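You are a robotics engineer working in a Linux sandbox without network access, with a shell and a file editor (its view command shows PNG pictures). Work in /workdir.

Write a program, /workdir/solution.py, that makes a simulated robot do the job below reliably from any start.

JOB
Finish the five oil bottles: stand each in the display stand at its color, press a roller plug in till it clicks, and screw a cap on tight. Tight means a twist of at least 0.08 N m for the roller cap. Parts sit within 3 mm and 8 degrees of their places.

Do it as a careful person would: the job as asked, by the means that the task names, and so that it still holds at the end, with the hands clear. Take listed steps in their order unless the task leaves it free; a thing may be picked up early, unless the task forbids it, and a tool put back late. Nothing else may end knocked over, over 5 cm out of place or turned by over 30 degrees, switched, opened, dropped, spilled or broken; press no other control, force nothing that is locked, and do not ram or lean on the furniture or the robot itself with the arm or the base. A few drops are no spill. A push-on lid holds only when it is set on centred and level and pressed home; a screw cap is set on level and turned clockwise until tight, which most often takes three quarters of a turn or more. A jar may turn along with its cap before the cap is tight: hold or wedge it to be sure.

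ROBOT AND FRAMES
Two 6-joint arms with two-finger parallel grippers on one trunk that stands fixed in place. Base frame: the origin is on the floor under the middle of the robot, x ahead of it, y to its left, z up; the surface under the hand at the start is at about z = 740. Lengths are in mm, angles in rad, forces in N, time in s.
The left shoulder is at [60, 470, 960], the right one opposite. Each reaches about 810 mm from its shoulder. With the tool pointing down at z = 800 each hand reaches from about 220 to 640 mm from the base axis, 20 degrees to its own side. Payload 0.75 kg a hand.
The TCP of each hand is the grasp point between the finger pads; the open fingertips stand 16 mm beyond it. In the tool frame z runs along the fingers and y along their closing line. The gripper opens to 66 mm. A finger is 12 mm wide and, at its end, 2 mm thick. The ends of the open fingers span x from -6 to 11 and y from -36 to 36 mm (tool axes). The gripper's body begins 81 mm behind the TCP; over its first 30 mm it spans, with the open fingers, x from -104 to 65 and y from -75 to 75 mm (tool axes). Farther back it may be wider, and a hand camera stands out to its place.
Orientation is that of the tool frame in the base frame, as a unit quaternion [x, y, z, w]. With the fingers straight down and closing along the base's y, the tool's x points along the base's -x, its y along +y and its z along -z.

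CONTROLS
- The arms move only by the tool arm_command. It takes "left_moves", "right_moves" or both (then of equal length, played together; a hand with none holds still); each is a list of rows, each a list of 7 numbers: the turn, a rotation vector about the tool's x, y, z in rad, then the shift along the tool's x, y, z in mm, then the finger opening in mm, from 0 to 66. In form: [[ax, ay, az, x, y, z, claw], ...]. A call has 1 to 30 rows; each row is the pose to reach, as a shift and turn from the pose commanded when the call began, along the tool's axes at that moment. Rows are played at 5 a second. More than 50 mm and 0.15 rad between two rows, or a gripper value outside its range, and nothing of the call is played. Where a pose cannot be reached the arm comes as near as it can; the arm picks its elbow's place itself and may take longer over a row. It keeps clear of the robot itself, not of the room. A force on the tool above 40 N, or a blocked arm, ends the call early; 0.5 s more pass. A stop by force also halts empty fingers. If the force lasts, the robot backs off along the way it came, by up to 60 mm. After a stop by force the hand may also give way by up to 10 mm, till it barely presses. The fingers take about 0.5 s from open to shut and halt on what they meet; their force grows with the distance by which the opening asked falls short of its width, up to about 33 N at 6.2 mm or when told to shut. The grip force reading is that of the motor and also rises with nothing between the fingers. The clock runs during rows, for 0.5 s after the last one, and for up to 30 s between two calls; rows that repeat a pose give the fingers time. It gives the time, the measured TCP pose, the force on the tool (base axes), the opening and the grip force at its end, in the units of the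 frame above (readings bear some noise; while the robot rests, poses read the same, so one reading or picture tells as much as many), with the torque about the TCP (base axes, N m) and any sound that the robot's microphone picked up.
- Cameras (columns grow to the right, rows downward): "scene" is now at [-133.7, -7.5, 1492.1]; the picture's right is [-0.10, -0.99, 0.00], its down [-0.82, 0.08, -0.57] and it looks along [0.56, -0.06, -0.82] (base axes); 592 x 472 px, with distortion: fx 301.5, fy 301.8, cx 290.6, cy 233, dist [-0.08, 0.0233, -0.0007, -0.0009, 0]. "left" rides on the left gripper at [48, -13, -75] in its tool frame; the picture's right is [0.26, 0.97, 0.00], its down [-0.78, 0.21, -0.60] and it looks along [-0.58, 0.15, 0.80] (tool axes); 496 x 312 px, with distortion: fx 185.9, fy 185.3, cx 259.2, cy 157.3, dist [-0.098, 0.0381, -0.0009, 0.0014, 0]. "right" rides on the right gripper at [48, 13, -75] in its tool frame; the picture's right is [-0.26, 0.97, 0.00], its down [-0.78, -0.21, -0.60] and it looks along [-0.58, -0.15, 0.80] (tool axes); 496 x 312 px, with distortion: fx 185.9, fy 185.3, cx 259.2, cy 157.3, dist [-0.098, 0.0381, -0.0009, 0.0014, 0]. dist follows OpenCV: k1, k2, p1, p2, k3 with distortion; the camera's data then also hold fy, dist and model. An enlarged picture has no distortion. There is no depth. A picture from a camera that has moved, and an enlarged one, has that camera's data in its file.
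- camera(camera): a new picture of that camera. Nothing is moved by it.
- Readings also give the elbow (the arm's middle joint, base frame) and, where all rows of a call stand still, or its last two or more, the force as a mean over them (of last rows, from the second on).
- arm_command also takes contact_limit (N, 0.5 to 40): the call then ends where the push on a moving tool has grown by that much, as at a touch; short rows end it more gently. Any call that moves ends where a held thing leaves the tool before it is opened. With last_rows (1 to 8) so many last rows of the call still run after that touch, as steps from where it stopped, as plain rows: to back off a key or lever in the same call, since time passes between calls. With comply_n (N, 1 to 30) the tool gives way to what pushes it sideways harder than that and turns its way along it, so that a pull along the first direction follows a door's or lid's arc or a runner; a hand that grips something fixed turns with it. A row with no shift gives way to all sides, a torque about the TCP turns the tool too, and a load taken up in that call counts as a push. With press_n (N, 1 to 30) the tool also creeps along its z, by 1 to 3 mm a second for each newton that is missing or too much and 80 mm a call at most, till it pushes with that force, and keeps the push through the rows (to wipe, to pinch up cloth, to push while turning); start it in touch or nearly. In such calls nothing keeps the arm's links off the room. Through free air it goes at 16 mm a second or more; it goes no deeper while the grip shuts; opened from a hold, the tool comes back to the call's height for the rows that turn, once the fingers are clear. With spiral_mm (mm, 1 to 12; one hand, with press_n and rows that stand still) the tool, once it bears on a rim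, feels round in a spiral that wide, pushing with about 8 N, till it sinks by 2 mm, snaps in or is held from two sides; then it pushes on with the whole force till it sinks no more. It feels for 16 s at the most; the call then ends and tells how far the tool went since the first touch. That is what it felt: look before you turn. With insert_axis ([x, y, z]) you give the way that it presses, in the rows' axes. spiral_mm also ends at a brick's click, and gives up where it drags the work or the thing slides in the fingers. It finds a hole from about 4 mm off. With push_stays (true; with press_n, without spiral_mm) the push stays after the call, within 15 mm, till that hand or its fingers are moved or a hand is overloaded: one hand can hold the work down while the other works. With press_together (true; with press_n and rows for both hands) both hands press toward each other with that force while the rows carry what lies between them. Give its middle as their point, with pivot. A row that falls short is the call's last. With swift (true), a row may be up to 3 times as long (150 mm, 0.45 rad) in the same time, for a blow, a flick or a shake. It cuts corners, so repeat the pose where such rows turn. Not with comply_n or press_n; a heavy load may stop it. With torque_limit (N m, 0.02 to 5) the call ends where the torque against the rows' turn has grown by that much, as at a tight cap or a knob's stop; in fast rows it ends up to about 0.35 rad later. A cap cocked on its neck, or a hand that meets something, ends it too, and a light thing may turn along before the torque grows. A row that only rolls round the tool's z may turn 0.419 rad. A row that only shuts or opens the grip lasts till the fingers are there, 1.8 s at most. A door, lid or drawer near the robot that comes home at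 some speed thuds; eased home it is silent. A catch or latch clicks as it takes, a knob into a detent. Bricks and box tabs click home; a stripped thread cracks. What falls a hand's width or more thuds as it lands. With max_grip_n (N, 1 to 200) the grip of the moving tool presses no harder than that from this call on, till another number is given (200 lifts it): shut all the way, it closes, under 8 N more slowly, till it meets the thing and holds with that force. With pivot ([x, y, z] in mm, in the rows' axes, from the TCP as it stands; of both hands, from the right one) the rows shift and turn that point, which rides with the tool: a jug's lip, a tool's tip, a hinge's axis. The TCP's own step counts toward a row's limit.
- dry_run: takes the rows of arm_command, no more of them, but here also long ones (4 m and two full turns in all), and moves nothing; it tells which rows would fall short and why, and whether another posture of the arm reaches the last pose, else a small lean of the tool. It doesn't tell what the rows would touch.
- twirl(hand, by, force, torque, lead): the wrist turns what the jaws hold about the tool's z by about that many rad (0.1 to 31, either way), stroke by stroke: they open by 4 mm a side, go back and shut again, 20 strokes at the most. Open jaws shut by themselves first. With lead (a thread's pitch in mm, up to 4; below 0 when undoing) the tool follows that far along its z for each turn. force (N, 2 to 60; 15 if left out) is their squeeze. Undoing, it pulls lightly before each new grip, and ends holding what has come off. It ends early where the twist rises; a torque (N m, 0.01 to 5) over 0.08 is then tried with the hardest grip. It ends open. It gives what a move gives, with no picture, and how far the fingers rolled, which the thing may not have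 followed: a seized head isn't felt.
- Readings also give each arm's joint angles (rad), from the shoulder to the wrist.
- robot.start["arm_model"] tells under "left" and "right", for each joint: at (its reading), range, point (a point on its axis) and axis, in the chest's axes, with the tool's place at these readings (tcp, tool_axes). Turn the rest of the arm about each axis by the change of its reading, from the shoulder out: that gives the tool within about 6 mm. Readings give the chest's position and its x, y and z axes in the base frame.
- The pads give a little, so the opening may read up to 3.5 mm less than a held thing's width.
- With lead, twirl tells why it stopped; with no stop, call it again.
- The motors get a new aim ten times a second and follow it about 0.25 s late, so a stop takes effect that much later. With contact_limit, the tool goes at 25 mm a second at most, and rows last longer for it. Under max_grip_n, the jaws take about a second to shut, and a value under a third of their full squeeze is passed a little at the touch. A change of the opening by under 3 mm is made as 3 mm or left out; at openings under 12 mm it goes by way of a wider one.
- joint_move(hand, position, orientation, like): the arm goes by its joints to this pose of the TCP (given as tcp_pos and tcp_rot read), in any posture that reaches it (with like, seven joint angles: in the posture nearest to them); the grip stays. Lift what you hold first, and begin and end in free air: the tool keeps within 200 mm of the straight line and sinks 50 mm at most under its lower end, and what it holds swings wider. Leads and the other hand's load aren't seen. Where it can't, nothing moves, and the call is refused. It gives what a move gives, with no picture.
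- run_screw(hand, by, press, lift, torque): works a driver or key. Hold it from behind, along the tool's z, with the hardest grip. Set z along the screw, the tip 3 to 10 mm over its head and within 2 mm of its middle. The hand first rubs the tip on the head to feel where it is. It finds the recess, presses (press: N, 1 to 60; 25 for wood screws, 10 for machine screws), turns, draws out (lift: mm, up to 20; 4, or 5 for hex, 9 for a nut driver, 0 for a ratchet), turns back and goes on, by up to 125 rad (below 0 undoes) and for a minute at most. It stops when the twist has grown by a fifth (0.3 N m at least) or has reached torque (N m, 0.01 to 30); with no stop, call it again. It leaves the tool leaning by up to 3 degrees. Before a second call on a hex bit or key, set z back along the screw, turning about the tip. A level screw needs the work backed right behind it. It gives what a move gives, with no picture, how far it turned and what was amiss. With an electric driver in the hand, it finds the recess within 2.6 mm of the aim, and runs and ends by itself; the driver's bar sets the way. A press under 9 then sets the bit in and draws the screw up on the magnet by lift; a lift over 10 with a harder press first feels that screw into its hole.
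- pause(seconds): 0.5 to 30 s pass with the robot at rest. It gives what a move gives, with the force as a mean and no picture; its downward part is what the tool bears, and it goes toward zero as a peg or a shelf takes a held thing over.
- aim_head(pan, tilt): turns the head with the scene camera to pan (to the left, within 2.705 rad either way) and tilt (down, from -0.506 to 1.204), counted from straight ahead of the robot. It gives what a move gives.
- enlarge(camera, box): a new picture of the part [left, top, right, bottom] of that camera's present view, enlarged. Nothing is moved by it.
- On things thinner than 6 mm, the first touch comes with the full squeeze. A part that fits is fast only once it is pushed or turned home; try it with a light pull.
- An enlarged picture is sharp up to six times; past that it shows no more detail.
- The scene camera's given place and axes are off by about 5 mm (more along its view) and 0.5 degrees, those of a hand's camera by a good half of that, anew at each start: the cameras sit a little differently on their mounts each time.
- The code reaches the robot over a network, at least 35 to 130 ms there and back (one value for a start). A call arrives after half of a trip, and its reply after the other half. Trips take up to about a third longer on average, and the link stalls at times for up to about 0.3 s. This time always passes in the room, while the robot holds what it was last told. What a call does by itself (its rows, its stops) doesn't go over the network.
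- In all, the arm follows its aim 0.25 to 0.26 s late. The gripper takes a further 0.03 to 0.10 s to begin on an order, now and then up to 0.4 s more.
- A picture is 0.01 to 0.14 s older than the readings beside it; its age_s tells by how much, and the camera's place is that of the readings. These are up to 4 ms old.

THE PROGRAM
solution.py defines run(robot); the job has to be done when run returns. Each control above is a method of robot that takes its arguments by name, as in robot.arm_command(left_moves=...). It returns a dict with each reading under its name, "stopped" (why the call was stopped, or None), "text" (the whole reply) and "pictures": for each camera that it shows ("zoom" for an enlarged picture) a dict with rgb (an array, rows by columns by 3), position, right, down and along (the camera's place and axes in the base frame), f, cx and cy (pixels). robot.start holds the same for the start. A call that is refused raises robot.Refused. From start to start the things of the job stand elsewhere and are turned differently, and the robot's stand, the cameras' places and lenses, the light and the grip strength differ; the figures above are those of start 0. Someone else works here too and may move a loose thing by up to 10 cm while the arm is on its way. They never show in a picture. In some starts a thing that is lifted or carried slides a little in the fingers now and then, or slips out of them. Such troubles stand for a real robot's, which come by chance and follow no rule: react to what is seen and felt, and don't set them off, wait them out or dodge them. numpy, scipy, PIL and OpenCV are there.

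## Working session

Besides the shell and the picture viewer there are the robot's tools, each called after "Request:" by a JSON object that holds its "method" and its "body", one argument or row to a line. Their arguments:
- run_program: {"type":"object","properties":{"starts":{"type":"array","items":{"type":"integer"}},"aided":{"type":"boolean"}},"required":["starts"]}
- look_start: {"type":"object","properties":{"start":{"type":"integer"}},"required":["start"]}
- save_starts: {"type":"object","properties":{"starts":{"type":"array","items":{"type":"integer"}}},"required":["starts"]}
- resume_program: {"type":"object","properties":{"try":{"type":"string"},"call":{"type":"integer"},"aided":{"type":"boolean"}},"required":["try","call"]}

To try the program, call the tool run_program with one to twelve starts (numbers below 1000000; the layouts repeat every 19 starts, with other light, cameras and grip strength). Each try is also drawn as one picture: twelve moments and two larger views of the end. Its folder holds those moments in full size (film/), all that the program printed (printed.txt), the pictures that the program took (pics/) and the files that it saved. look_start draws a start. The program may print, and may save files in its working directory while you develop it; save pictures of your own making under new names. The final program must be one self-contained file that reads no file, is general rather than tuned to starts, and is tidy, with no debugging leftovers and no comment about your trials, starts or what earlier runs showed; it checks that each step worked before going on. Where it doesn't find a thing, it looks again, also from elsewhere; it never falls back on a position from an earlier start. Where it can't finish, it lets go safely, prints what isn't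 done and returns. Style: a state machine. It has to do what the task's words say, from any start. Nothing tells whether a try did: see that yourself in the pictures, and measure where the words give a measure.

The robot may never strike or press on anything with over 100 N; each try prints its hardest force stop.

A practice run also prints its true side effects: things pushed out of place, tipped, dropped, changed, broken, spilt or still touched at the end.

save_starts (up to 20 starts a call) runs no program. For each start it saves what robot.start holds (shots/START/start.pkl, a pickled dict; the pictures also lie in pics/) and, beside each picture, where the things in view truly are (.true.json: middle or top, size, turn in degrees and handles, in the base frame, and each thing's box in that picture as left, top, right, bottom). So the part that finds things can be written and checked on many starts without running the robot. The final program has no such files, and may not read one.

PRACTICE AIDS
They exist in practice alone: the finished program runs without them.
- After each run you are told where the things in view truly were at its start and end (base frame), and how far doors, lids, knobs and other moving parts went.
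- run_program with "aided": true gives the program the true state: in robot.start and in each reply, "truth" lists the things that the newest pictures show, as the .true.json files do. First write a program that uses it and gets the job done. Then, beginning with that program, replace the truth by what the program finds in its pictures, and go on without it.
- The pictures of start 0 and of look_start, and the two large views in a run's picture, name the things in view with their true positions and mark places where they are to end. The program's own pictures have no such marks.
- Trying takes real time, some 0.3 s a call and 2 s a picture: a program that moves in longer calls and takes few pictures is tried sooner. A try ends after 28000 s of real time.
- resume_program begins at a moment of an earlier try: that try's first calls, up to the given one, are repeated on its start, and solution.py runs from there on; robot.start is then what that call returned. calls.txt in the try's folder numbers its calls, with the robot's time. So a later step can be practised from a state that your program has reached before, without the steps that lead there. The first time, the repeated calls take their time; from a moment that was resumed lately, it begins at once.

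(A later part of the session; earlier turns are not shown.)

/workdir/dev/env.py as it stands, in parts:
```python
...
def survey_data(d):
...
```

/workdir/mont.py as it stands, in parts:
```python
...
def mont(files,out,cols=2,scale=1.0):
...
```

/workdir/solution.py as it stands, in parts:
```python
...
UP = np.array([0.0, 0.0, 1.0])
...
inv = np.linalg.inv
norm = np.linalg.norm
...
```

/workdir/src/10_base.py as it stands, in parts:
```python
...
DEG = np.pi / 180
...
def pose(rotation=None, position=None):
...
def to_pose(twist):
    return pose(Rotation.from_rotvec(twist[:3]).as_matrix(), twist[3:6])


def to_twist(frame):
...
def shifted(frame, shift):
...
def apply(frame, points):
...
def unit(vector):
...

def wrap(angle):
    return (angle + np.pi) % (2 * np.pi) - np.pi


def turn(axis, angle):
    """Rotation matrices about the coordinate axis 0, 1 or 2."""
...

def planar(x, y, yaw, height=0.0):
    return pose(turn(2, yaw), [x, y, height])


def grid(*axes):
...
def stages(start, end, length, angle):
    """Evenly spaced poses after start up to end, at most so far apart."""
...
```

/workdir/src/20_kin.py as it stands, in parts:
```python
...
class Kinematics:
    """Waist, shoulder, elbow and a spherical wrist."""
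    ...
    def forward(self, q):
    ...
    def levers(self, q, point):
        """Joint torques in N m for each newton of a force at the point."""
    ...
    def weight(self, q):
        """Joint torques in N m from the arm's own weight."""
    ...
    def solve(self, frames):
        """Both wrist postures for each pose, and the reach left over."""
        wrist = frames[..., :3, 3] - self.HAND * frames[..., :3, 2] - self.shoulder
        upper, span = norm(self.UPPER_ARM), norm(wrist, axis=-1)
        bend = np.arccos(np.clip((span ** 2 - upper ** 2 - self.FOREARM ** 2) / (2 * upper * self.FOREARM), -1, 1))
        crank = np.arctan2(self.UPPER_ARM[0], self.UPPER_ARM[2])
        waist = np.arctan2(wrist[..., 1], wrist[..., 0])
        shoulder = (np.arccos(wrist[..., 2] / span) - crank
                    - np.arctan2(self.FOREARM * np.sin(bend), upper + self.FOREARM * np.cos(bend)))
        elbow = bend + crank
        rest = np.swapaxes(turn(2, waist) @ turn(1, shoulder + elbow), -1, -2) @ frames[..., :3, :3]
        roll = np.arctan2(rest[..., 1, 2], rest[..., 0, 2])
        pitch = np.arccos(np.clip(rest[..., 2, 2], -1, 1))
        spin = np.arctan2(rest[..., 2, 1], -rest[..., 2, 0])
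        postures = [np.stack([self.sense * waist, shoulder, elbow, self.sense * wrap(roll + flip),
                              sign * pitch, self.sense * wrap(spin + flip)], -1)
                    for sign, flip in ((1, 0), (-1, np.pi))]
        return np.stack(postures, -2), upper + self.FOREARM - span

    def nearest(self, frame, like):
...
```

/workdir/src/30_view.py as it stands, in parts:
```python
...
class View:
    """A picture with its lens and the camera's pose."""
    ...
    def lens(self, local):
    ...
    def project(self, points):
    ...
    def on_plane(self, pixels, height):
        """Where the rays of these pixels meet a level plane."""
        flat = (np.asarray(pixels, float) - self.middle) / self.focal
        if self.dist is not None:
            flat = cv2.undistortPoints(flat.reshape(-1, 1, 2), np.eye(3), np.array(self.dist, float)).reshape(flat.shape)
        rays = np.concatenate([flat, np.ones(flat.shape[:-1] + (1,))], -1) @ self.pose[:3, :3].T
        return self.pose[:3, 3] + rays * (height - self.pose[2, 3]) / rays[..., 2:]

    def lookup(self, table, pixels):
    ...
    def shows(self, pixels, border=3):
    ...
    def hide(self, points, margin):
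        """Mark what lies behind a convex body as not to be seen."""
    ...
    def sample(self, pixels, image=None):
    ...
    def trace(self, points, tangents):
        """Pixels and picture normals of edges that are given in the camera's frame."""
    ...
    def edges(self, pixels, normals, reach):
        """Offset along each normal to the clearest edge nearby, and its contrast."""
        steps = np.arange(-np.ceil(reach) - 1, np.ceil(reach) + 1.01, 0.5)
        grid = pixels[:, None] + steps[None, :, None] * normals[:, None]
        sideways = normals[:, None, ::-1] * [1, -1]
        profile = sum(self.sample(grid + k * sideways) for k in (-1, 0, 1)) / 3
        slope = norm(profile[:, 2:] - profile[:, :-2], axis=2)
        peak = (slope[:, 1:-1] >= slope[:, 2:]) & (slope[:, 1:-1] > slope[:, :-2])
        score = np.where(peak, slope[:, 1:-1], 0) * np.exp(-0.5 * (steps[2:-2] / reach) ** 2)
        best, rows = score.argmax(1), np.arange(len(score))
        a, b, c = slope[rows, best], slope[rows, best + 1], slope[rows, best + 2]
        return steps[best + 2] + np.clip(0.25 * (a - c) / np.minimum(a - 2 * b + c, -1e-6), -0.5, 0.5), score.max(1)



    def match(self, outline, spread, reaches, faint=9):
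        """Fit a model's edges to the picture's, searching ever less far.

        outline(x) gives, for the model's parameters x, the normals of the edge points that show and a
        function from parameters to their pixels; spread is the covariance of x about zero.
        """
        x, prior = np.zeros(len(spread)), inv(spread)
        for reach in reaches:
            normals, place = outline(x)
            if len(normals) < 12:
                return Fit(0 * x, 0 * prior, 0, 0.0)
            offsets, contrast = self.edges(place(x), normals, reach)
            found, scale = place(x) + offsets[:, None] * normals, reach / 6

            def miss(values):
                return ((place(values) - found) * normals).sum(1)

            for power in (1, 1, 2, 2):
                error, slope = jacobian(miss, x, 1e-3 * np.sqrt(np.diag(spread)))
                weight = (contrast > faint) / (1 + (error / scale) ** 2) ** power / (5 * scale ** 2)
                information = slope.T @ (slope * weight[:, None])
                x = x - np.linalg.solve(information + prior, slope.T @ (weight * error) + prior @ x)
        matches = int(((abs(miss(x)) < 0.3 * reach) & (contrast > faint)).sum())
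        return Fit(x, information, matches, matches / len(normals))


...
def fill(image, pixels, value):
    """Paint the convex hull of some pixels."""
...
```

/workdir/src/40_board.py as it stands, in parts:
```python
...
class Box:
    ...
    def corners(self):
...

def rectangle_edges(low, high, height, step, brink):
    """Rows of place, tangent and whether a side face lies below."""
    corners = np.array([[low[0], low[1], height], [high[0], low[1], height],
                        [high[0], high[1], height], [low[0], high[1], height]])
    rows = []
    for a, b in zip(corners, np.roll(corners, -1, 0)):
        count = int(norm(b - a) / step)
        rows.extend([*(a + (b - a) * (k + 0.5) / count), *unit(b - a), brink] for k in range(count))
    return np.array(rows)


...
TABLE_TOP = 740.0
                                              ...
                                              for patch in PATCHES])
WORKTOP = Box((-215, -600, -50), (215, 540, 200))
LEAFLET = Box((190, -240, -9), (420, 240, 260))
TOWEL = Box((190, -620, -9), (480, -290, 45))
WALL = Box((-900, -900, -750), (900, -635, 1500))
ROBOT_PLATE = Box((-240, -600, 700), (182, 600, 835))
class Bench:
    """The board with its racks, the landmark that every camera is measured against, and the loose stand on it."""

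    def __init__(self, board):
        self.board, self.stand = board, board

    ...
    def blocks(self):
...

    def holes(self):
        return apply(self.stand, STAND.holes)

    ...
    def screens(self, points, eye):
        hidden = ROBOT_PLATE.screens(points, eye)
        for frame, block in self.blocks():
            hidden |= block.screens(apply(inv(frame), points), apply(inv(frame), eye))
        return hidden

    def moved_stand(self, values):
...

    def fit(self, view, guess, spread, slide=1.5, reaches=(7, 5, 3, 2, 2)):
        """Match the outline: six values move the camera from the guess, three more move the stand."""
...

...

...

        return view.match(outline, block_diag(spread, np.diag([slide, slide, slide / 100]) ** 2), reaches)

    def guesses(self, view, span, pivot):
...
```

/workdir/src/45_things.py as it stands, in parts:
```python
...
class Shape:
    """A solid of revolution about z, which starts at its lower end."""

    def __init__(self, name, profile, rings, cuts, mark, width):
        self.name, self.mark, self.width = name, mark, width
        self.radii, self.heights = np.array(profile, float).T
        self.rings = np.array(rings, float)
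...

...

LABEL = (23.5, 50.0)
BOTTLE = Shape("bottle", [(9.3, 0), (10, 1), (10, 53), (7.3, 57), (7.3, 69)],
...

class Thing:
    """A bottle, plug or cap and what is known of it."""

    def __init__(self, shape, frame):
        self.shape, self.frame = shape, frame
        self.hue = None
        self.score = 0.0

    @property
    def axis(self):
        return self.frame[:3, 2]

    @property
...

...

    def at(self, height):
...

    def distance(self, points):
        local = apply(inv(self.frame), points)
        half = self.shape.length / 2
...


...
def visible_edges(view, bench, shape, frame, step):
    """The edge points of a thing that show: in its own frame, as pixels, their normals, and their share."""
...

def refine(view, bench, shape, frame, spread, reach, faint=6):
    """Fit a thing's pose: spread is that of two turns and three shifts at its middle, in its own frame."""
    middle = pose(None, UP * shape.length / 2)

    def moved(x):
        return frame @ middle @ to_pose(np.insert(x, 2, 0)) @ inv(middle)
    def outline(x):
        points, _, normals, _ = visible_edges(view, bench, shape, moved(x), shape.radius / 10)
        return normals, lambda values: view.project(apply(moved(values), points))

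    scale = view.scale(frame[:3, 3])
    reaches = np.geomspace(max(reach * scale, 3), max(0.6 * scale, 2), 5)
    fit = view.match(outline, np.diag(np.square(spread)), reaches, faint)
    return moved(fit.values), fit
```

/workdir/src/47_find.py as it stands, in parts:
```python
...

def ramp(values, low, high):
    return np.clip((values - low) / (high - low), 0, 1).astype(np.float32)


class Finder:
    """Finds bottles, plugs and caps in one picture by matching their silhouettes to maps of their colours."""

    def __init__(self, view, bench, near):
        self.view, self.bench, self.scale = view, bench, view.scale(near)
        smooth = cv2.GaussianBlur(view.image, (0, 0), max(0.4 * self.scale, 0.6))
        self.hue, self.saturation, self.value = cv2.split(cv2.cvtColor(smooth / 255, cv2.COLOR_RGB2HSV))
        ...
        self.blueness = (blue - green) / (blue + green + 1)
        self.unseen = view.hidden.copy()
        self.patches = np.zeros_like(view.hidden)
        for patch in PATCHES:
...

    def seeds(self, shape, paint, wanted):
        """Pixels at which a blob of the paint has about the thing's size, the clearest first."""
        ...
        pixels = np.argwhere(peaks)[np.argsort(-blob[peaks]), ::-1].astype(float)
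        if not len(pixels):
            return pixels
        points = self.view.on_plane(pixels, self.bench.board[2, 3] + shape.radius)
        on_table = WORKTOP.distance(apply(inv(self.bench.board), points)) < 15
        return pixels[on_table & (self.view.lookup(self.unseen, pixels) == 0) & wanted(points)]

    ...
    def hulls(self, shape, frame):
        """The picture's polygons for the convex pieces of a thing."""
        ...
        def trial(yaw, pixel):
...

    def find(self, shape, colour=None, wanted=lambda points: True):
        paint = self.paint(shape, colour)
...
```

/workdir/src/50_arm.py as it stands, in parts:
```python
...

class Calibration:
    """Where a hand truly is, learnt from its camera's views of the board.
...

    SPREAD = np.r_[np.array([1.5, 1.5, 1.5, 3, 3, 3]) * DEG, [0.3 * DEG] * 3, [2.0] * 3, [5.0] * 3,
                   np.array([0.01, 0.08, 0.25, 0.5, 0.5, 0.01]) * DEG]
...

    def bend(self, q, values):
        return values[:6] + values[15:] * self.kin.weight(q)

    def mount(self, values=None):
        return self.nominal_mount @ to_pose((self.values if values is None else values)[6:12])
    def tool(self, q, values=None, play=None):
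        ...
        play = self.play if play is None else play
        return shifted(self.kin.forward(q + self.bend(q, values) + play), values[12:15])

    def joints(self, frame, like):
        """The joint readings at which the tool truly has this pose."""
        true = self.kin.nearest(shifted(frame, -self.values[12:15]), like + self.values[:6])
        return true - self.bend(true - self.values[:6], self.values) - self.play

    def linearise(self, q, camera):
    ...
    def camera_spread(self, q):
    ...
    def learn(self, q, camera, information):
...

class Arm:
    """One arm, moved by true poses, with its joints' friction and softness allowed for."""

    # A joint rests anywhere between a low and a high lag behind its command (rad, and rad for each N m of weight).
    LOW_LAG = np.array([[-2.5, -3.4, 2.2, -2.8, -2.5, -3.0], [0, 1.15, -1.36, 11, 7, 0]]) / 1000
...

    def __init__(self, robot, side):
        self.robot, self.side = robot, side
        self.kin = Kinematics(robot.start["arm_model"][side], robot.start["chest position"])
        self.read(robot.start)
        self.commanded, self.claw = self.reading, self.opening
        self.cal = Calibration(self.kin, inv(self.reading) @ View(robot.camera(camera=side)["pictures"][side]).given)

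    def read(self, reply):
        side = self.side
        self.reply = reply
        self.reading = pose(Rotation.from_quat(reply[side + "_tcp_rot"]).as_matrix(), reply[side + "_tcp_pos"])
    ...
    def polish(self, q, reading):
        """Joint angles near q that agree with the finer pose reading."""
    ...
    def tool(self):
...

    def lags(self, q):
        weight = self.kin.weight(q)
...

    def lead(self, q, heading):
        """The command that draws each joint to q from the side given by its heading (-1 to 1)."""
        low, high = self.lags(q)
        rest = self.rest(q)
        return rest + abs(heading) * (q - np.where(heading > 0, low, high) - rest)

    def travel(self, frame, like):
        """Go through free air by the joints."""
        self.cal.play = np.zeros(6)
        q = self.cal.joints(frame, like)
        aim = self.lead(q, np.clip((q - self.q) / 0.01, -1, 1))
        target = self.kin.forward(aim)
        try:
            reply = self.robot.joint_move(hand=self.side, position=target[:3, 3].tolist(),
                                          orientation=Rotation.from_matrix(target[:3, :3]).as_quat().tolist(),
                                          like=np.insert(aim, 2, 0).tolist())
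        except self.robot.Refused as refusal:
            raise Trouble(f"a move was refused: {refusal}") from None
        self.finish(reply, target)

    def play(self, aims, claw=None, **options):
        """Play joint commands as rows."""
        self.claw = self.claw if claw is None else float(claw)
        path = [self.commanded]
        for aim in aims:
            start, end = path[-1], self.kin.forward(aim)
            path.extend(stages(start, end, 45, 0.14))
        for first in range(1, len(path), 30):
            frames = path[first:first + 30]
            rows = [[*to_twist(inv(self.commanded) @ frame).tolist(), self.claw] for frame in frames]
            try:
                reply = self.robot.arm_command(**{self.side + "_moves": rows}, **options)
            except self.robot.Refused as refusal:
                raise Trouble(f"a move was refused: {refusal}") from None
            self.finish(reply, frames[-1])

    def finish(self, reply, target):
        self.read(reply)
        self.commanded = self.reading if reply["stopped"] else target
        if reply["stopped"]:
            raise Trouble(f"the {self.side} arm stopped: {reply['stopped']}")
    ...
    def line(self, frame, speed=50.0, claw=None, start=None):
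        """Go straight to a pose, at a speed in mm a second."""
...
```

View /tmp/m.png

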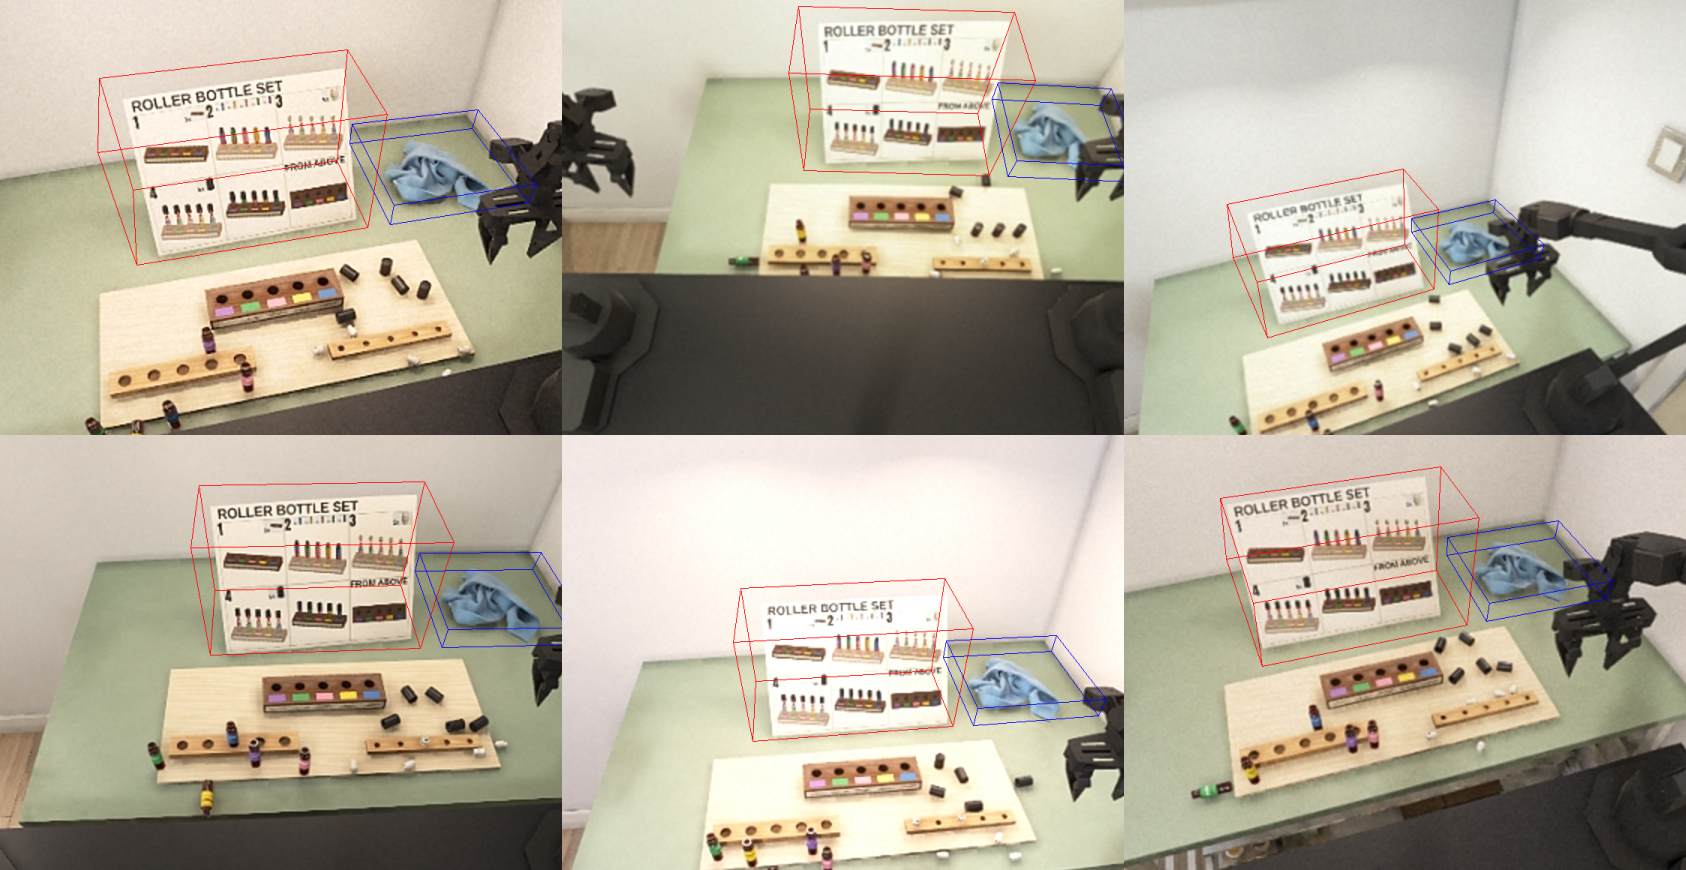

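```bash
cd /workdir && mkdir -p old/src2 && cp src/*.py old/src2/ && python3 - <<'E'
import re
def sub(f,a,b):
    s=open(f).read(); assert s.count(a)==1,(f,a,s.count(a)); open(f,'w').write(s.replace(a,b))
f='src/20_kin.py'
s=open(f).read()
i=s.index('        postures = [np.stack(')
s=s[:i]+'''        q = np.stack([self.sense * waist, shoulder, elbow, self.sense * roll, pitch, self.sense * spin], -1)
        return q, upper + self.FOREARM - span

    def strain(self, q, reach):
        """The cost of postures near full stretch, a straight wrist or the end of a joint's range."""
        slack = np.minimum(q - self.low, self.high - q).min(-1)
        cost = (penalty(reach, 50, 16) + penalty(slack, 0.25, 0.08) + penalty(q[..., 2], 2.5, 2.8)
                + penalty(abs(q[..., 3]), 1.4, 1.9) + penalty(q[..., 4], 0.55, 0.3))
        return np.where((reach > 8) & (slack > 0.03) & (q[..., 4] > 0.2), cost, np.inf)
'''
s=s.replace('"""Both wrist postures for each pose, and the reach left over."""','"""The joint angles for each pose, with the wrist bent down, and the reach left over."""')
open(f,'w').write(s)
f='src/10_base.py'
sub(f,'''def planar(''','''def tilt(vector):
    return Rotation.from_rotvec(vector).as_matrix()


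def facing(heading, lean):
    """The tool's orientation with the fingers raised from straight down toward a heading."""
    return turn(2, heading) @ turn(1, np.pi - lean)


def bearing(vector):
    return np.arctan2(vector[1], vector[0])


def planar(''')
sub(f,'return pose(Rotation.from_rotvec(twist[:3]).as_matrix(), twist[3:6])','return pose(tilt(twist[:3]), twist[3:6])')
sub(f,'''def wrap(angle):
    return (angle + np.pi) % (2 * np.pi) - np.pi


''','')
open(f,'a').write('''

def ramp(values, low, high):
    return np.clip((values - low) / (high - low), 0, 1).astype(np.float32)


def penalty(values, easy, hard):
    """A cost that sets in at the easy value and has grown to one at the hard value."""
    return np.maximum((values - easy) / (hard - easy), 0) ** 3
''')
sub('src/47_find.py','''def ramp(values, low, high):
    return np.clip((values - low) / (high - low), 0, 1).astype(np.float32)


''','')
sub('src/30_view.py','score.max(1)\n\n\n\n','score.max(1)\n\n')
f='src/40_board.py'
sub(f,'''WORKTOP = Box((-215, -600, -50), (215, 540, 200))
LEAFLET = Box((190, -240, -9), (420, 240, 260))
TOWEL = Box((190, -620, -9), (480, -290, 45))''','''WORKTOP = Box((-215, -540, -50), (260, 540, 200))
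LEAFLET, LEAFLET_FOOT = Box((0, -232, 0), (30, 232, 320)), pose(turn(1, 25 * DEG), [205, 0, -9])
TOWEL = Box((225, -620, -9), (480, -320, 45))''')
sub(f,'''    def holes(self):''','''    def surroundings(self):
        return (np.eye(4), ROBOT_PLATE), (self.board @ LEAFLET_FOOT, LEAFLET), (self.board, TOWEL), (self.board, WALL)

    def holes(self):''')
E
cat > /tmp/a.py <<'E'
exec(open('/workdir/dev/env.py').read())
ims=[]
for s in (40,42,43,45,46,50):
    b,things,full,zs=survey_data(f'/workdir/runs/028_start{s}')
    im=cv2.resize(full.image[...,::-1].astype(np.uint8),None,fx=2,fy=2,interpolation=cv2.INTER_CUBIC)
    for F,B in b.surroundings()[1:3]:
        P=full.project(apply(F,B.corners()))*2
        for i in range(8):
            for k in (1,2,4):
                if not i&k: cv2.line(im,tuple(P[i].astype(int)),tuple(P[i|k].astype(int)),(0,0,255),1)
    ims.append(im[60:540,300:950])
mont(ims,'/tmp/m.png',3,.75)
E
python3 /tmp/a.py
```

```text
(no output)
```

View /tmp/m.png

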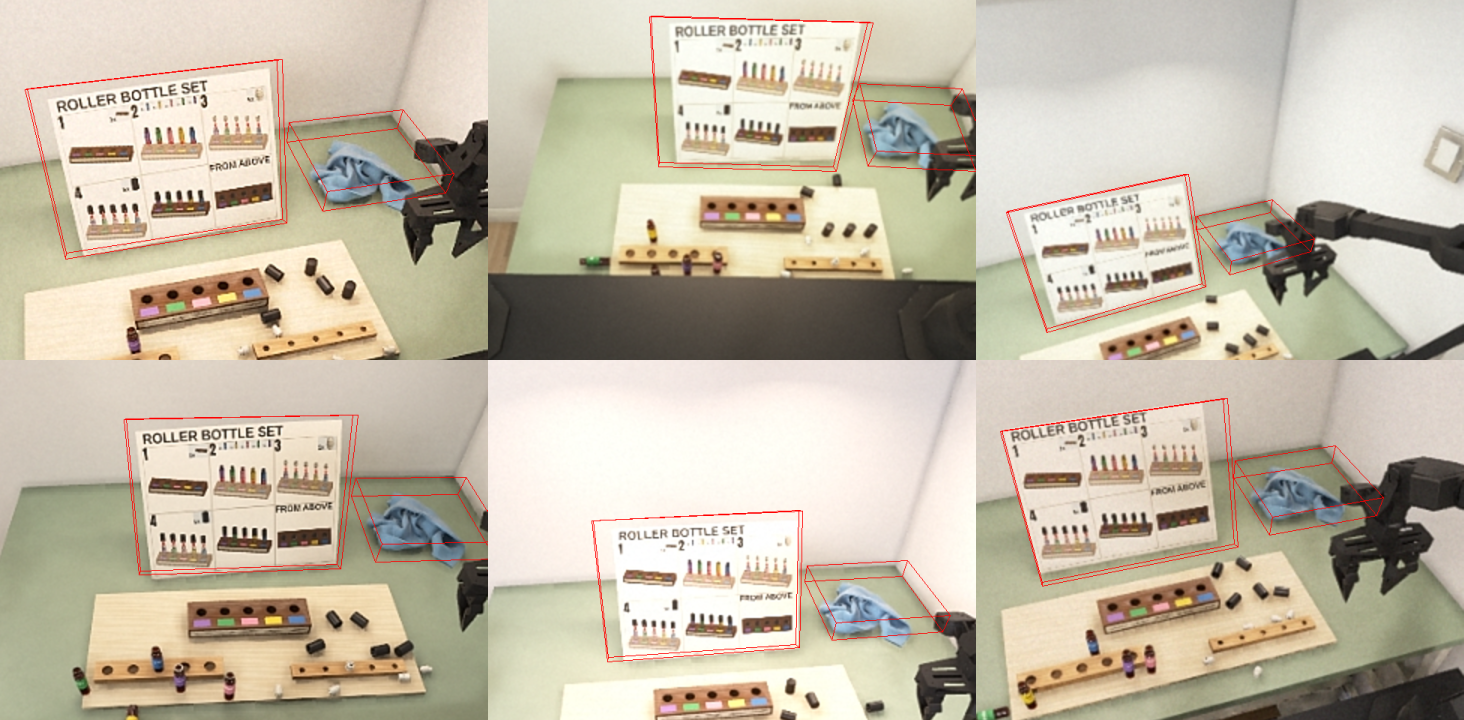

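```bash
cd /workdir && cat runs/028_start40/pics/006_scene.json | tr -d ' \n'; echo; cat runs/028_start40/pics/007_zoom.json | tr -d ' \n'; echo
python3 - <<'E'
def sub(f,a,b):
    s=open(f).read(); assert s.count(a)==1,(f,a,s.count(a)); open(f,'w').write(s.replace(a,b))
f='src/30_view.py'
sub(f,'/ rays[..., 2:]','/ np.minimum(rays[..., 2:], -0.01)')
f='src/40_board.py'
sub(f,'TOWEL = Box((225,','TOWEL = Box((215,')
sub(f,'''    def distance(self, points):
        excess = np.maximum(self.low''','''    def points(self, step):
        return grid(*(np.linspace(a, b, int((b - a) / step) + 2) for a, b in zip(self.low, self.high)))

    def distance(self, points):
        excess = np.maximum(self.low''')
sub(f,'''        hidden = ROBOT_PLATE.screens(points, eye)
        for frame, block in self.blocks():
            hidden |= block.screens(apply(inv(frame), points), apply(inv(frame), eye))
        return hidden
''','''        return screened(self.blocks() + self.surroundings()[:1], points, eye)
''')
sub(f,'''def rectangle_edges(''','''def screened(solids, points, eye):
    return np.any([box.screens(apply(inv(frame), points), apply(inv(frame), eye)) for frame, box in solids], 0)


def rectangle_edges(''')
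f='src/45_things.py'
sub(f,'''    def __init__(self, name, profile, rings, cuts, mark, width):
        self.name, self.mark, self.width = name, mark, width
''','''    def __init__(self, profile, rings, cuts=(), joint=np.inf):
        self.joint = joint
''')
s=open(f).read()
i,j=s.index('LABEL = ('),s.index('class Thing')
s=s[:i]+'''class Part(Shape):
    """A shape that is handled.

    mark: height of its most telling spot; width: where it is gripped; hold: the lowest height that the
    fingers may cover; bite: how far they reach past the axis; seat and rim: heights over the floor of the
    stand's hole at which it comes to rest, and which it must clear on its way there.
    """

    def __init__(self, name, profile, rings, cuts, mark, width, hold, bite, seat, rim):
        super().__init__(profile, rings, cuts)
        self.name, self.mark, self.width = name, mark, width
        self.hold, self.bite, self.seat, self.rim = hold, bite, seat, rim


LABEL = (23.5, 50.0)
GLASS, GLASS_RINGS = [(9.3, 0), (10, 1), (10, 53)], [(9.7, 0.3), (10, LABEL[0]), (10, LABEL[1])]
BOTTLE = Part("bottle", GLASS + [(7.3, 57), (7.3, 69)], GLASS_RINGS + [(7.2, 69)], LABEL + (57,),
              mark=37, width=20, hold=36, bite=7, seat=0, rim=20)
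PLUG = Part("plug", [(4.5, 0), (5.1, 1), (5.1, 7.3), (7.3, 7.31), (7.3, 8.8), (6.8, 8.81), (6.8, 17.5),
                     (4.8, 20.3), (3.2, 22), (0.5, 23)],
            [(4.8, 0.2), (7.3, 7.3), (7.3, 8.8), (6.8, 17.5), (4.6, 20.4)], (7.3, 8.81),
            mark=12, width=14, hold=10, bite=4, seat=65.5, rim=69)
CAP = Part("cap", [(10.6, 0), (10.6, 31), (9.8, 32)], [(10.6, 0), (10.3, 31.7)], (),
           mark=16, width=21.2, hold=17, bite=7, seat=62, rim=84.5)
PARTS = (BOTTLE, PLUG, CAP)
PLUGGED = Shape(GLASS + [(7.3, 57), (7.3, 70.3), (6.8, 70.31), (6.8, 79), (4.8, 81.8), (3.2, 83.5), (0.5, 84.5)],
                GLASS_RINGS + [(7.3, 68.9), (6.8, 79), (4.6, 81.9)], joint=68.8)
CAPPED = Shape(GLASS + [(7.7, 56.49), (10.6, 56.5), (10.6, 87.5), (9.8, 88.5)],
               GLASS_RINGS + [(10.6, 56.5), (10.3, 88.2)], joint=56.5)


'''+s[j:]
s=s.replace('''        self.hue = None
        self.score = 0.0
''','''        self.score = 0.0
        self.place = None       # of a bottle: the index of its colour
        self.heading = 0.0      # of a cap: how surely its axis points to the closed end
''')
s=s.replace('''def refine(view, bench, shape, frame, spread, reach, faint=6):
    """Fit a thing's pose: spread is that of two turns and three shifts at its middle, in its own frame."""''','''def refine(view, bench, shape, frame, spread, reach, faint=6):
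    """Fit a thing's pose to a picture.

    spread is that of two turns (in degrees) and three shifts in its own frame, and of the gap at its joint.
    """''')
s=s.replace('''        points, _, normals, _ = visible_edges(view, bench, shape, moved(x), shape.radius / 10)
        return normals, lambda values: view.project(apply(moved(values), points))
''','''        points, _, normals, _ = visible_edges(view, bench, shape, moved(x), shape.radius / 10)
        rise = (points[:, 2:] >= shape.joint) * UP
        return normals, lambda values: view.project(apply(moved(values), points + (gap + values[5]) * rise))
''').replace('spread, reach, faint=6)','spread, reach, gap=0.0)').replace('np.diag(np.square(spread)), reaches, faint)','np.diag(np.multiply(spread, [DEG, DEG, 1, 1, 1, 1]) ** 2), reaches, faint=6)')
open(f,'w').write(s)

f='src/47_find.py'
sub(f,'''        self.unseen = view.hidden.copy()
''','''        ground = view.on_plane(np.dstack(np.meshgrid(*(np.linspace(0, side, 120) for side in view.size))), TABLE_TOP)
        covered = screened(bench.surroundings(), ground, view.pose[:3, 3]).astype(np.uint8)
        self.unseen = view.hidden | cv2.resize(cv2.dilate(covered, np.ones((3, 3))), view.size)
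''')
sub(f,'def seeds(self, shape, paint, wanted):','def seeds(self, shape, paint):')
sub(f,'''        if not len(pixels):
            return pixels
''','')
sub(f,' == 0) & wanted(points)]',' == 0)]')
s=open(f).read()
s=s[:s.index('    def find(self')]+'''    def find(self, shape, colour, known):
        """Candidates where the paint suggests a thing, and where one is known to be."""
        paint = self.paint(shape, colour)
        seeds = list(self.seeds(shape, paint[..., 0])[:3 if shape is BOTTLE else 8])
        seeds += [self.view.project(thing.at(shape.mark)) for thing in known if self.exposed(thing) > 0.5]
        return [self.fit(shape, seed, paint) for seed in seeds]

    def exposed(self, thing):
        """The share of a thing that would show in the part of the picture not yet explained."""
        points = apply(thing.frame, thing.shape.skin)
        pixels = self.view.project(points)
        screens = self.bench.screens(points, self.view.pose[:3, 3])
        return np.mean(self.view.shows(pixels) * (self.view.lookup(self.unseen, pixels) == 0) * (1 - 0.5 * screens))

    def explain(self, thing):
        """Take a thing's pixels out of the search for others."""
        for hull in self.hulls(thing.shape, thing.frame):
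            fill(self.unseen, hull, 1)


def cap_heading(view, bench, cap):
    """Evidence that a cap's axis points to its closed end: the open end shows a rim round a darker hollow."""
    eye = view.pose[:3, 3]
    slant = unit(eye - cap.centre) @ cap.axis
    radii = np.r_[np.linspace(1, 7.8, 8), 9.7]
    spokes = turn(2, np.arange(24) * np.pi / 12)[..., 0]
    face = apply(cap.frame, radii[:, None, None] * spokes + (slant > 0) * CAP.length * UP)
    shown = view.shows(view.project(face)) & ~bench.screens(face, eye)
    if abs(slant) < 0.3 or shown.mean() < 0.8:
        return 0.0
    shade = np.log(view.sample(view.project(face)).mean(2).clip(0) + 8)
    inside, rim = shade[:-1][shown[:-1]], shade[-1][shown[-1]]
    hollow = np.ptp(np.percentile(inside, [10, 90])) + np.median(rim) - np.median(inside)
    return slant * np.clip((0.65 - hollow) / 0.3, -1, 1)
'''
open(f,'w').write(s)
E
cat > src/48_world.py <<'E'


# ------------------------------------------------------------ what is known

EMPTY, STANDING, PLUG_SET, PLUG_HOME, CAP_SET, TIGHT = range(6)
NEEDS = (BOTTLE, PLUG, PLUG, CAP, CAP, None)
LEFT_TO_DO = ("has no bottle", "has no plug", "has its plug not pressed home", "has no cap", "has its cap not tight")


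class Place:
    """A hole of the stand and how far its bottle has got."""

    def __init__(self, index, colour):
        self.index, self.colour = index, colour
        self.stage = EMPTY
        self.bottle = None
        self.gap = 0.0
        self.tries = dict.fromkeys(PARTS, 0)


class World:
    """The bench, the loose things on it and the places in the stand."""

    CONVINCING = {BOTTLE: 0.55, PLUG: 0.52, CAP: 0.68}

    def __init__(self, bench, colours):
        self.bench = bench
        self.places = [Place(index, colour) for index, colour in enumerate(colours)]
        self.loose = []

    def placed(self):
        return [place.bottle for place in self.places if place.bottle]

    def suited(self, place):
        """The loose things that could be this place's next part."""
        return [thing for thing in self.loose if thing.shape is NEEDS[place.stage] and thing.place in (None, place.index)]

    def seated(self, place, part):
        return Thing(part, pose(None, self.bench.holes()[place.index] + part.seat * UP))

    def clearance(self, points, apart=None):
        """Distance from points to the nearest obstacle, save the table and what stands where the thing apart is."""
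        things = [thing for thing in self.loose + self.placed() if not apart or thing.distance(apart.at(2)) > 0]
        solids = self.bench.blocks() + self.bench.surroundings() + tuple((np.eye(4), thing) for thing in things)
        flat, out = points.reshape(-1, 3), np.full(points.shape[:-1], 60.0)
        if len(flat):
            middle = flat.mean(0)
            extent = norm(flat - middle, axis=1).max()
            for frame, solid in solids:
                if solid.distance(apply(inv(frame), middle)) < extent + 10:
                    out = np.minimum(out, solid.distance(apply(inv(frame), points)))
        return out

    def observe(self, view, near):
        """Bring the loose things up to date with a picture."""
        finder = Finder(view, self.bench, near)
        for bottle in self.placed():
            finder.explain(bottle)
        seen = []
        for part in (BOTTLE, CAP, PLUG):
            for thing in sorted(self.candidates(finder, part), key=lambda found: -found.score):
                twins = [old for old in self.loose if old.shape is part and old not in seen
                         and thing.distance(old.centre) < 2]
                if thing.score + 0.08 * bool(twins) > self.CONVINCING[part] and finder.exposed(thing) > 0.45:
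                    seen.append(self.record(finder, thing, twins[0] if twins else None))
                    finder.explain(thing)
        self.loose = seen + [old for old in self.loose if finder.exposed(old) < 0.75
                             and all(thing.distance(old.centre) > 2 for thing in seen)]

    def candidates(self, finder, part):
        for index, colour in [(place.index, place.colour) for place in self.places] if part is BOTTLE else [(None, None)]:
            known = [thing for thing in self.loose if thing.shape is part and thing.place == index]
            if index is None or self.places[index].stage == EMPTY:
                for thing in finder.find(part, colour, known):
                    thing.place = index
                    yield thing

    def record(self, finder, thing, old):
        """Merge a sighting with what was known of the same thing."""
        if old and old.score > thing.score and finder.exposed(thing) < 0.75:
            return old
        self.measure(finder.view, thing)
        if thing.shape is CAP:
            thing.heading = cap_heading(finder.view, self.bench, thing)
            thing.heading += 0.8 * old.heading * round(old.axis @ thing.axis) if old else 0
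            if thing.heading < 0:
                thing.frame, thing.heading = thing.frame @ pose(turn(0, np.pi), CAP.length * UP), -thing.heading
        if old:
            vars(old).update(vars(thing))
        return old or thing

    def measure(self, view, thing):
        """Fit a loose thing's pose closely; the share of its outline that was found."""
        spread = (0.5, 0.5, 2, 2, 0.7, 0.01) if thing.upright else (4, 2.5, 0.7, 2, 2, 0.01)
        thing.frame, fit = refine(view, self.bench, thing.shape, thing.frame, spread, 2.5)
        return fit.share

    def examine(self, view, place):
        """Find out from a picture what stands in a place."""
        hole = pose(None, self.bench.holes()[place.index])
        trials = [(shape, gap, *refine(view, self.bench, shape, hole, (1.5, 1.5, 1.5, 1.5, 1, 1.5), 2.5, gap))
                  for shape, gap in ((BOTTLE, 0), (PLUGGED, 0), (PLUGGED, 4), (CAPPED, 0), (CAPPED, 3), (CAPPED, 6))]
        shape, gap, frame, fit = max(trials, key=lambda trial: trial[3].share)
        if fit.share < 0.45:
            place.bottle, place.stage = None, EMPTY
            return
        place.bottle, place.gap = Thing(shape, frame), gap + fit.values[5]
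        if shape is BOTTLE:
            place.stage = STANDING
        elif shape is PLUGGED:
            place.stage = PLUG_HOME if place.gap < 1.2 else PLUG_SET
        elif place.stage != TIGHT or place.gap > 1.5:
            place.stage = CAP_SET
E
python3 - <<'E'
s=open('/workdir/src/50_arm.py').read()
cal=s[s.index('class Calibration'):s.index('class Arm')]
cal=cal.replace('[5.0] * 3','[8.0] * 3').replace('''    def joints(self, frame, like):
        """The joint readings at which the tool truly has this pose."""
        true = self.kin.nearest(shifted(frame, -self.values[12:15]), like + self.values[:6])
        return true - self.bend(true - self.values[:6], self.values) - self.play
''','''    def joints(self, frame):
        """The joint readings at which the tool truly has this pose."""
        rough, _ = self.postures(frame)
        return rough - self.values[15:] * self.kin.weight(rough) - self.play

    def postures(self, frames):
        """Rough joint readings for many poses, and the reach left over."""
        q, reach = self.kin.solve(shifted(frames, -self.values[12:15]))
        return q - self.values[:6], reach
''').replace('''    def bend(self, q, values):
        return values[:6] + values[15:] * self.kin.weight(q)

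''','').replace('q + self.bend(q, values) + play','q + values[:6] + values[15:] * self.kin.weight(q) + play')
head='''

# ----------------------------------------------------------- head and arms

SAFE_HEIGHT = 862.0
WIDE_OPEN = 66.0
# The hand in the tool frame: height, back, front and thickness of a finger, and boxes round the rest.
FINGER_SECTIONS = np.array([(16.0, -3, 8, 2), (10, -5, 10, 4.2), (4, -7, 12.5, 6.3), (-4, -9.5, 15.5, 9.2),
                            (-14, -13, 19, 13), (-26, -17, 24, 17), (-40, -21, 29, 22), (-62, -29, 27, 27)])
FINGER = np.concatenate([grid(np.linspace(back, front, 4), (0, thick), [z]) for z, back, front, thick in FINGER_SECTIONS])
FINGERTIP = np.array([2.5, 0, 16])
HAND = np.concatenate([Box(low, high).points(step) for low, high, step in (
    ((-32, -75, -105), (20, 75, -80), 26), ((-112, -25, -142), (-55, 25, -97), 46), ((41, -25, -97), (65, 25, -73), 26),
    ((-35, -33, -150), (33, 33, -140), 70), ((-45, -45, -245), (45, 45, -160), 90))])


def finger_points(opening):
    return (FINGER + [0, opening / 2, 0]) * np.array([[[1, 1, 1]], [[1, -1, 1]]])


class Trouble(Exception):
    """A step did not work; the state machine decides how to go on."""


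class Camera:
    def __init__(self, robot, name):
        self.robot, self.name = robot, name
        self.latest = self.whole()

    def whole(self):
        self.latest = View(self.robot.camera(camera=self.name)["pictures"][self.name])
        return self.latest

    def enlarged(self, point, span):
        """A picture that is span mm high at a point of the camera's frame."""
        size = self.latest.size
        half = size / 2 * np.clip(span * self.latest.focal[1] / max(point[2], 20) / size[1], 1 / 6, 0.99)
        middle = np.clip(self.latest.lens(point), half, size - half)
        box = np.round(np.r_[middle - half, middle + half]).tolist()
        return View(self.robot.enlarge(camera=self.name, box=box)["pictures"]["zoom"])


class Head:
    """The scene camera, with its error measured against the board."""

    SPREAD = np.diag([0.01] * 3 + [5.0] * 3) ** 2
    GAZES = (None, (0, 0.95), (-0.5, 0.95), (0.5, 0.95), (0, 0.7))

    def __init__(self, robot):
        self.robot, self.camera = robot, Camera(robot, "scene")
        self.error = np.eye(4)

    def find_bench(self):
        for gaze in self.GAZES:
            if gaze:
                self.robot.aim_head(pan=gaze[0], tilt=gaze[1])
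            view = self.camera.whole()
            bench = Bench.find(view)
            if bench:
                fit = bench.fit(view, view.pose, self.SPREAD, 0.1, (4, 3, 2, 2))
                self.error = to_pose(fit.values)
                return bench
        return None

    def picture(self, point, span):
        view = self.camera.enlarged(apply(inv(self.camera.latest.given @ self.error), point), span)
        view.pose = view.given @ self.error
        return view


'''
arm='''class Arm:
    """One arm, moved by true poses, with its joints' friction and softness allowed for."""

'''+s[s.index('    # A joint rests'):s.index('    def __init__(self, robot, side)')]+'''    def __init__(self, robot, side):
        self.robot, self.side, self.camera = robot, side, Camera(robot, side)
        self.kin = Kinematics(robot.start["arm_model"][side], robot.start["chest position"])
        self.read(robot.start)
        self.commanded, self.claw = self.reading, float(np.clip(self.opening, 0, WIDE_OPEN))
        self.cal = Calibration(self.kin, inv(self.reading) @ self.camera.latest.given)
        self.load = None        # the held thing, with its frame in the tool frame
        self.parked = False

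'''+s[s.index('    def read(self'):s.index('    def lags(')]+'''    def lead(self, q, heading):
        """The command that draws each joint to q from the side given by its heading (-1 to 1)."""
        heading, rest = np.clip(heading, -1, 1), self.rest(q)
        fixed, weighted = np.where(heading > 0, self.LOW_LAG, self.HIGH_LAG)
        return rest + abs(heading) * (q - fixed - weighted * self.kin.weight(q) - rest)

    def push(self, q, force, heading=0.0):
        """The command under which the tool, at q, pushes with a force."""
        torque = self.kin.levers(q + self.cal.values[:6], self.cal.tool(q)[:3, 3]) @ force
        return self.lead(q, heading + torque) + torque / self.STIFFNESS

    def play(self, aims, claw=None):
        """Set the fingers, then play joint commands as rows."""
        path = [self.commanded] * (1 if claw in (None, self.claw) else 4)
        self.claw = self.claw if claw is None else float(claw)
        self.parked = False
        for aim in aims:
            path.extend(stages(path[-1], self.kin.forward(aim), 45, 0.145))
        for first in range(1, len(path), 30):
            frames = path[first:first + 30]
            rows = [[*to_twist(inv(self.commanded) @ frame).tolist(), self.claw] for frame in frames]
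            self.read(self.robot.arm_command(**{self.side + "_moves": rows}))
            self.commanded = self.reading if self.reply["stopped"] else frames[-1]
            if self.reply["stopped"]:
                raise Trouble(f"the {self.side} arm stopped: {self.reply['stopped']}")

    def follow(self, frames, claw=None):
        """Lead the tool through poses, each joint ahead by its friction."""
        path = [self.q] + [self.cal.joints(frame) for frame in frames]
        aims, heading = [], np.zeros(6)
        for before, q in zip(path, path[1:]):
            heading = np.clip(heading + (q - before) / 0.0004, -1, 1)
            aims.append(self.lead(q, heading))
        self.play(aims + aims[-1:] * 2, claw)

    def line(self, frame, speed, claw=None):
        """Go straight to a pose, at a speed in mm a second."""
        self.follow(stages(self.tool, frame, 0.2 * speed, 0.08), claw)

    def settle(self, frame, within, tries=3):
        for _ in range(tries):
            if norm((self.tool - frame)[:3, 3] * [1, 1, 0.6]) < within:
                return
            goal = self.cal.joints(frame)
            self.play([self.lead(goal, (goal - self.q) / 0.0008)] * 3)

    def raised(self, frame):
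        """The pose lifted until the hand and its load clear all that stands on the table."""
        points = [HAND, *finger_points(WIDE_OPEN)] + ([apply(self.load.frame, self.load.shape.skin)] if self.load else [])
        return shifted(frame, UP * max(SAFE_HEIGHT - apply(frame, np.concatenate(points))[:, 2].min(), 0))

    def reachable(self, frame):
        """The raised pose, drawn toward the shoulder until it is within easy reach."""
        frame = self.raised(frame)
        while self.cal.postures(frame)[1] < 25:
            frame = shifted(frame, 5 * unit((self.kin.shoulder - frame[:3, 3]) * [1, 1, 0]))
        return frame

    def rise(self, claw=None):
        self.line(self.raised(self.tool), 60, claw)

    def travel(self, frame, claw=None):
        """Go up, across by the joints and straight down to a pose."""
        if self.raised(self.tool)[2, 3] > self.tool[2, 3] + 5:
            self.rise()
        self.cal.play = np.zeros(6)
        above = self.raised(frame)
        change = self.cal.joints(above) - self.q
        count = int(norm(change * [1.8, 1.6, 1.4, 1, 1, 1]) / 0.12) + 1
        across = [self.raised(self.cal.tool(self.q + change * (k + 1) / count)) for k in range(count)]
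        self.follow(across + [above] + stages(above, frame, 14, 0.1), claw)

    def park(self):
        if not self.parked:
            self.travel(pose(facing(0, 0), [300, -520 * self.kin.sense, 1000]))
            self.parked = True

    def relax(self):
        self.play([self.rest(self.q)] * 2)

    def press(self, forces):
        """Push straight down, harder each time, until it clicks."""
        start, frame, trim = self.q, self.tool, np.zeros(6)
        clicked = False
        for force in forces:
            self.play([self.push(start, -force * UP) + trim] * 4)
            clicked = "snap" in self.reply["text"]
            if clicked or frame[2, 3] - self.tool[2, 3] > 9:
                break
            trim += 0.7 * (self.cal.joints(shifted(frame, (self.tool - frame)[2, 3] * UP)) - self.q)
        self.relax()
        return clicked

    def twist(self, frames, force):
        """Lead the tool through poses while it pushes with a force."""
        path = np.array([self.cal.joints(frame) for frame in frames])
        aims = [self.push(q, force, step / 0.002) for q, step in zip(path, np.gradient(path, axis=0))]
        self.play(aims[:1] + aims + aims[-1:] + [self.rest(path[-1])] * 2, claw=0)

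    def picture(self, point=None, span=None):
        """A picture from this hand's camera, whole or enlarged about a point, with the best known pose."""
        camera = self.tool @ self.cal.mount()
        view = self.camera.whole() if point is None else self.camera.enlarged(apply(inv(camera), point), span)
        self.q = self.polish(self.q, view.given @ inv(self.cal.nominal_mount))
        view.pose = self.tool @ self.cal.mount()
        for finger in finger_points(self.opening):
            view.hide(apply(self.tool, finger), 0.012 * view.focal[0])
        return view

    def picture_past_load(self, point=None, span=None):
        view = self.picture(point, span)
        if self.load:
            view.hide(apply(self.tool @ self.load.frame, self.load.shape.skin), 0.008 * view.focal[0])
        return view

    def locate(self, bench):
        """Measure the hand's pose against the board, and the stand's against both."""
        view = self.picture_past_load()
        spread = self.cal.camera_spread(self.q)
        unsure = np.sqrt(np.trace(spread[:3, :3]))
        guesses = bench.guesses(view, min(3 * unsure, 11 * DEG), 60) if unsure > 0.7 * DEG else [view.pose]
        guess, fit = max(((guess, bench.fit(view, guess, 4 * spread)) for guess in guesses), key=lambda pair: pair[1].matches)
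        if fit.matches < 60 or fit.share < 0.5:
            return False
        self.cal.learn(self.q, guess @ to_pose(fit.values), bench.camera_information(fit))
        if unsure < 0.7 * DEG:
            bench.stand = bench.moved_stand(bench.fit(view, self.tool @ self.cal.mount(), 1e-4 * spread).values)
        return True
'''
open('/workdir/src/50_arm.py','w').write(head+cal+arm)
def sub(f,a,b):
    s=open(f).read(); assert s.count(a)==1,(f,a,s.count(a)); open(f,'w').write(s.replace(a,b))
f='/workdir/src/40_board.py'
sub(f,'''    def __init__(self, board):
''','''    SLIDE = np.diag([1.0, 1.0, 0.008]) ** 2

    def __init__(self, board):
''')
sub(f,'spread, slide=1.5, reaches','spread, reaches')
sub(f,'''block_diag(spread, np.diag([slide, slide, slide / 100]) ** 2), reaches)
''','''block_diag(spread, self.SLIDE), reaches)

    def camera_information(self, fit):
        """What a fit tells of the camera, wherever the stand may have slid."""
        camera, both, stand = fit.information[:6, :6], fit.information[:6, 6:], fit.information[6:, 6:]
        return camera - both @ np.linalg.solve(stand + inv(self.SLIDE), both.T)
''')
sub('/workdir/src/50_arm.py','self.SPREAD, 0.1, (4','self.SPREAD, (4')
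E
```

```text
{"position":[-132.8,-16.5,1495.0],"right":[-0.2159,-0.9764,0.0],"down":[-0.7824,0.173,-0.5983],"along":[0.5841,-0.1292,-0.8013],"f":337.7,"cx":290.6,"cy":233.0,"fy":338.0,"dist":[-0.08,0.0233,-0.0007,-0.0009,0],"model":"radial","age_s":0.022}
{"position":[-132.8,-16.5,1495.0],"right":[-0.2159,-0.9764,0.0],"down":[-0.7824,0.173,-0.5983],"along":[0.5841,-0.1292,-0.8013],"f":1625.4,"cx":868.2,"cy":-113.9,"age_s":0.052}
```

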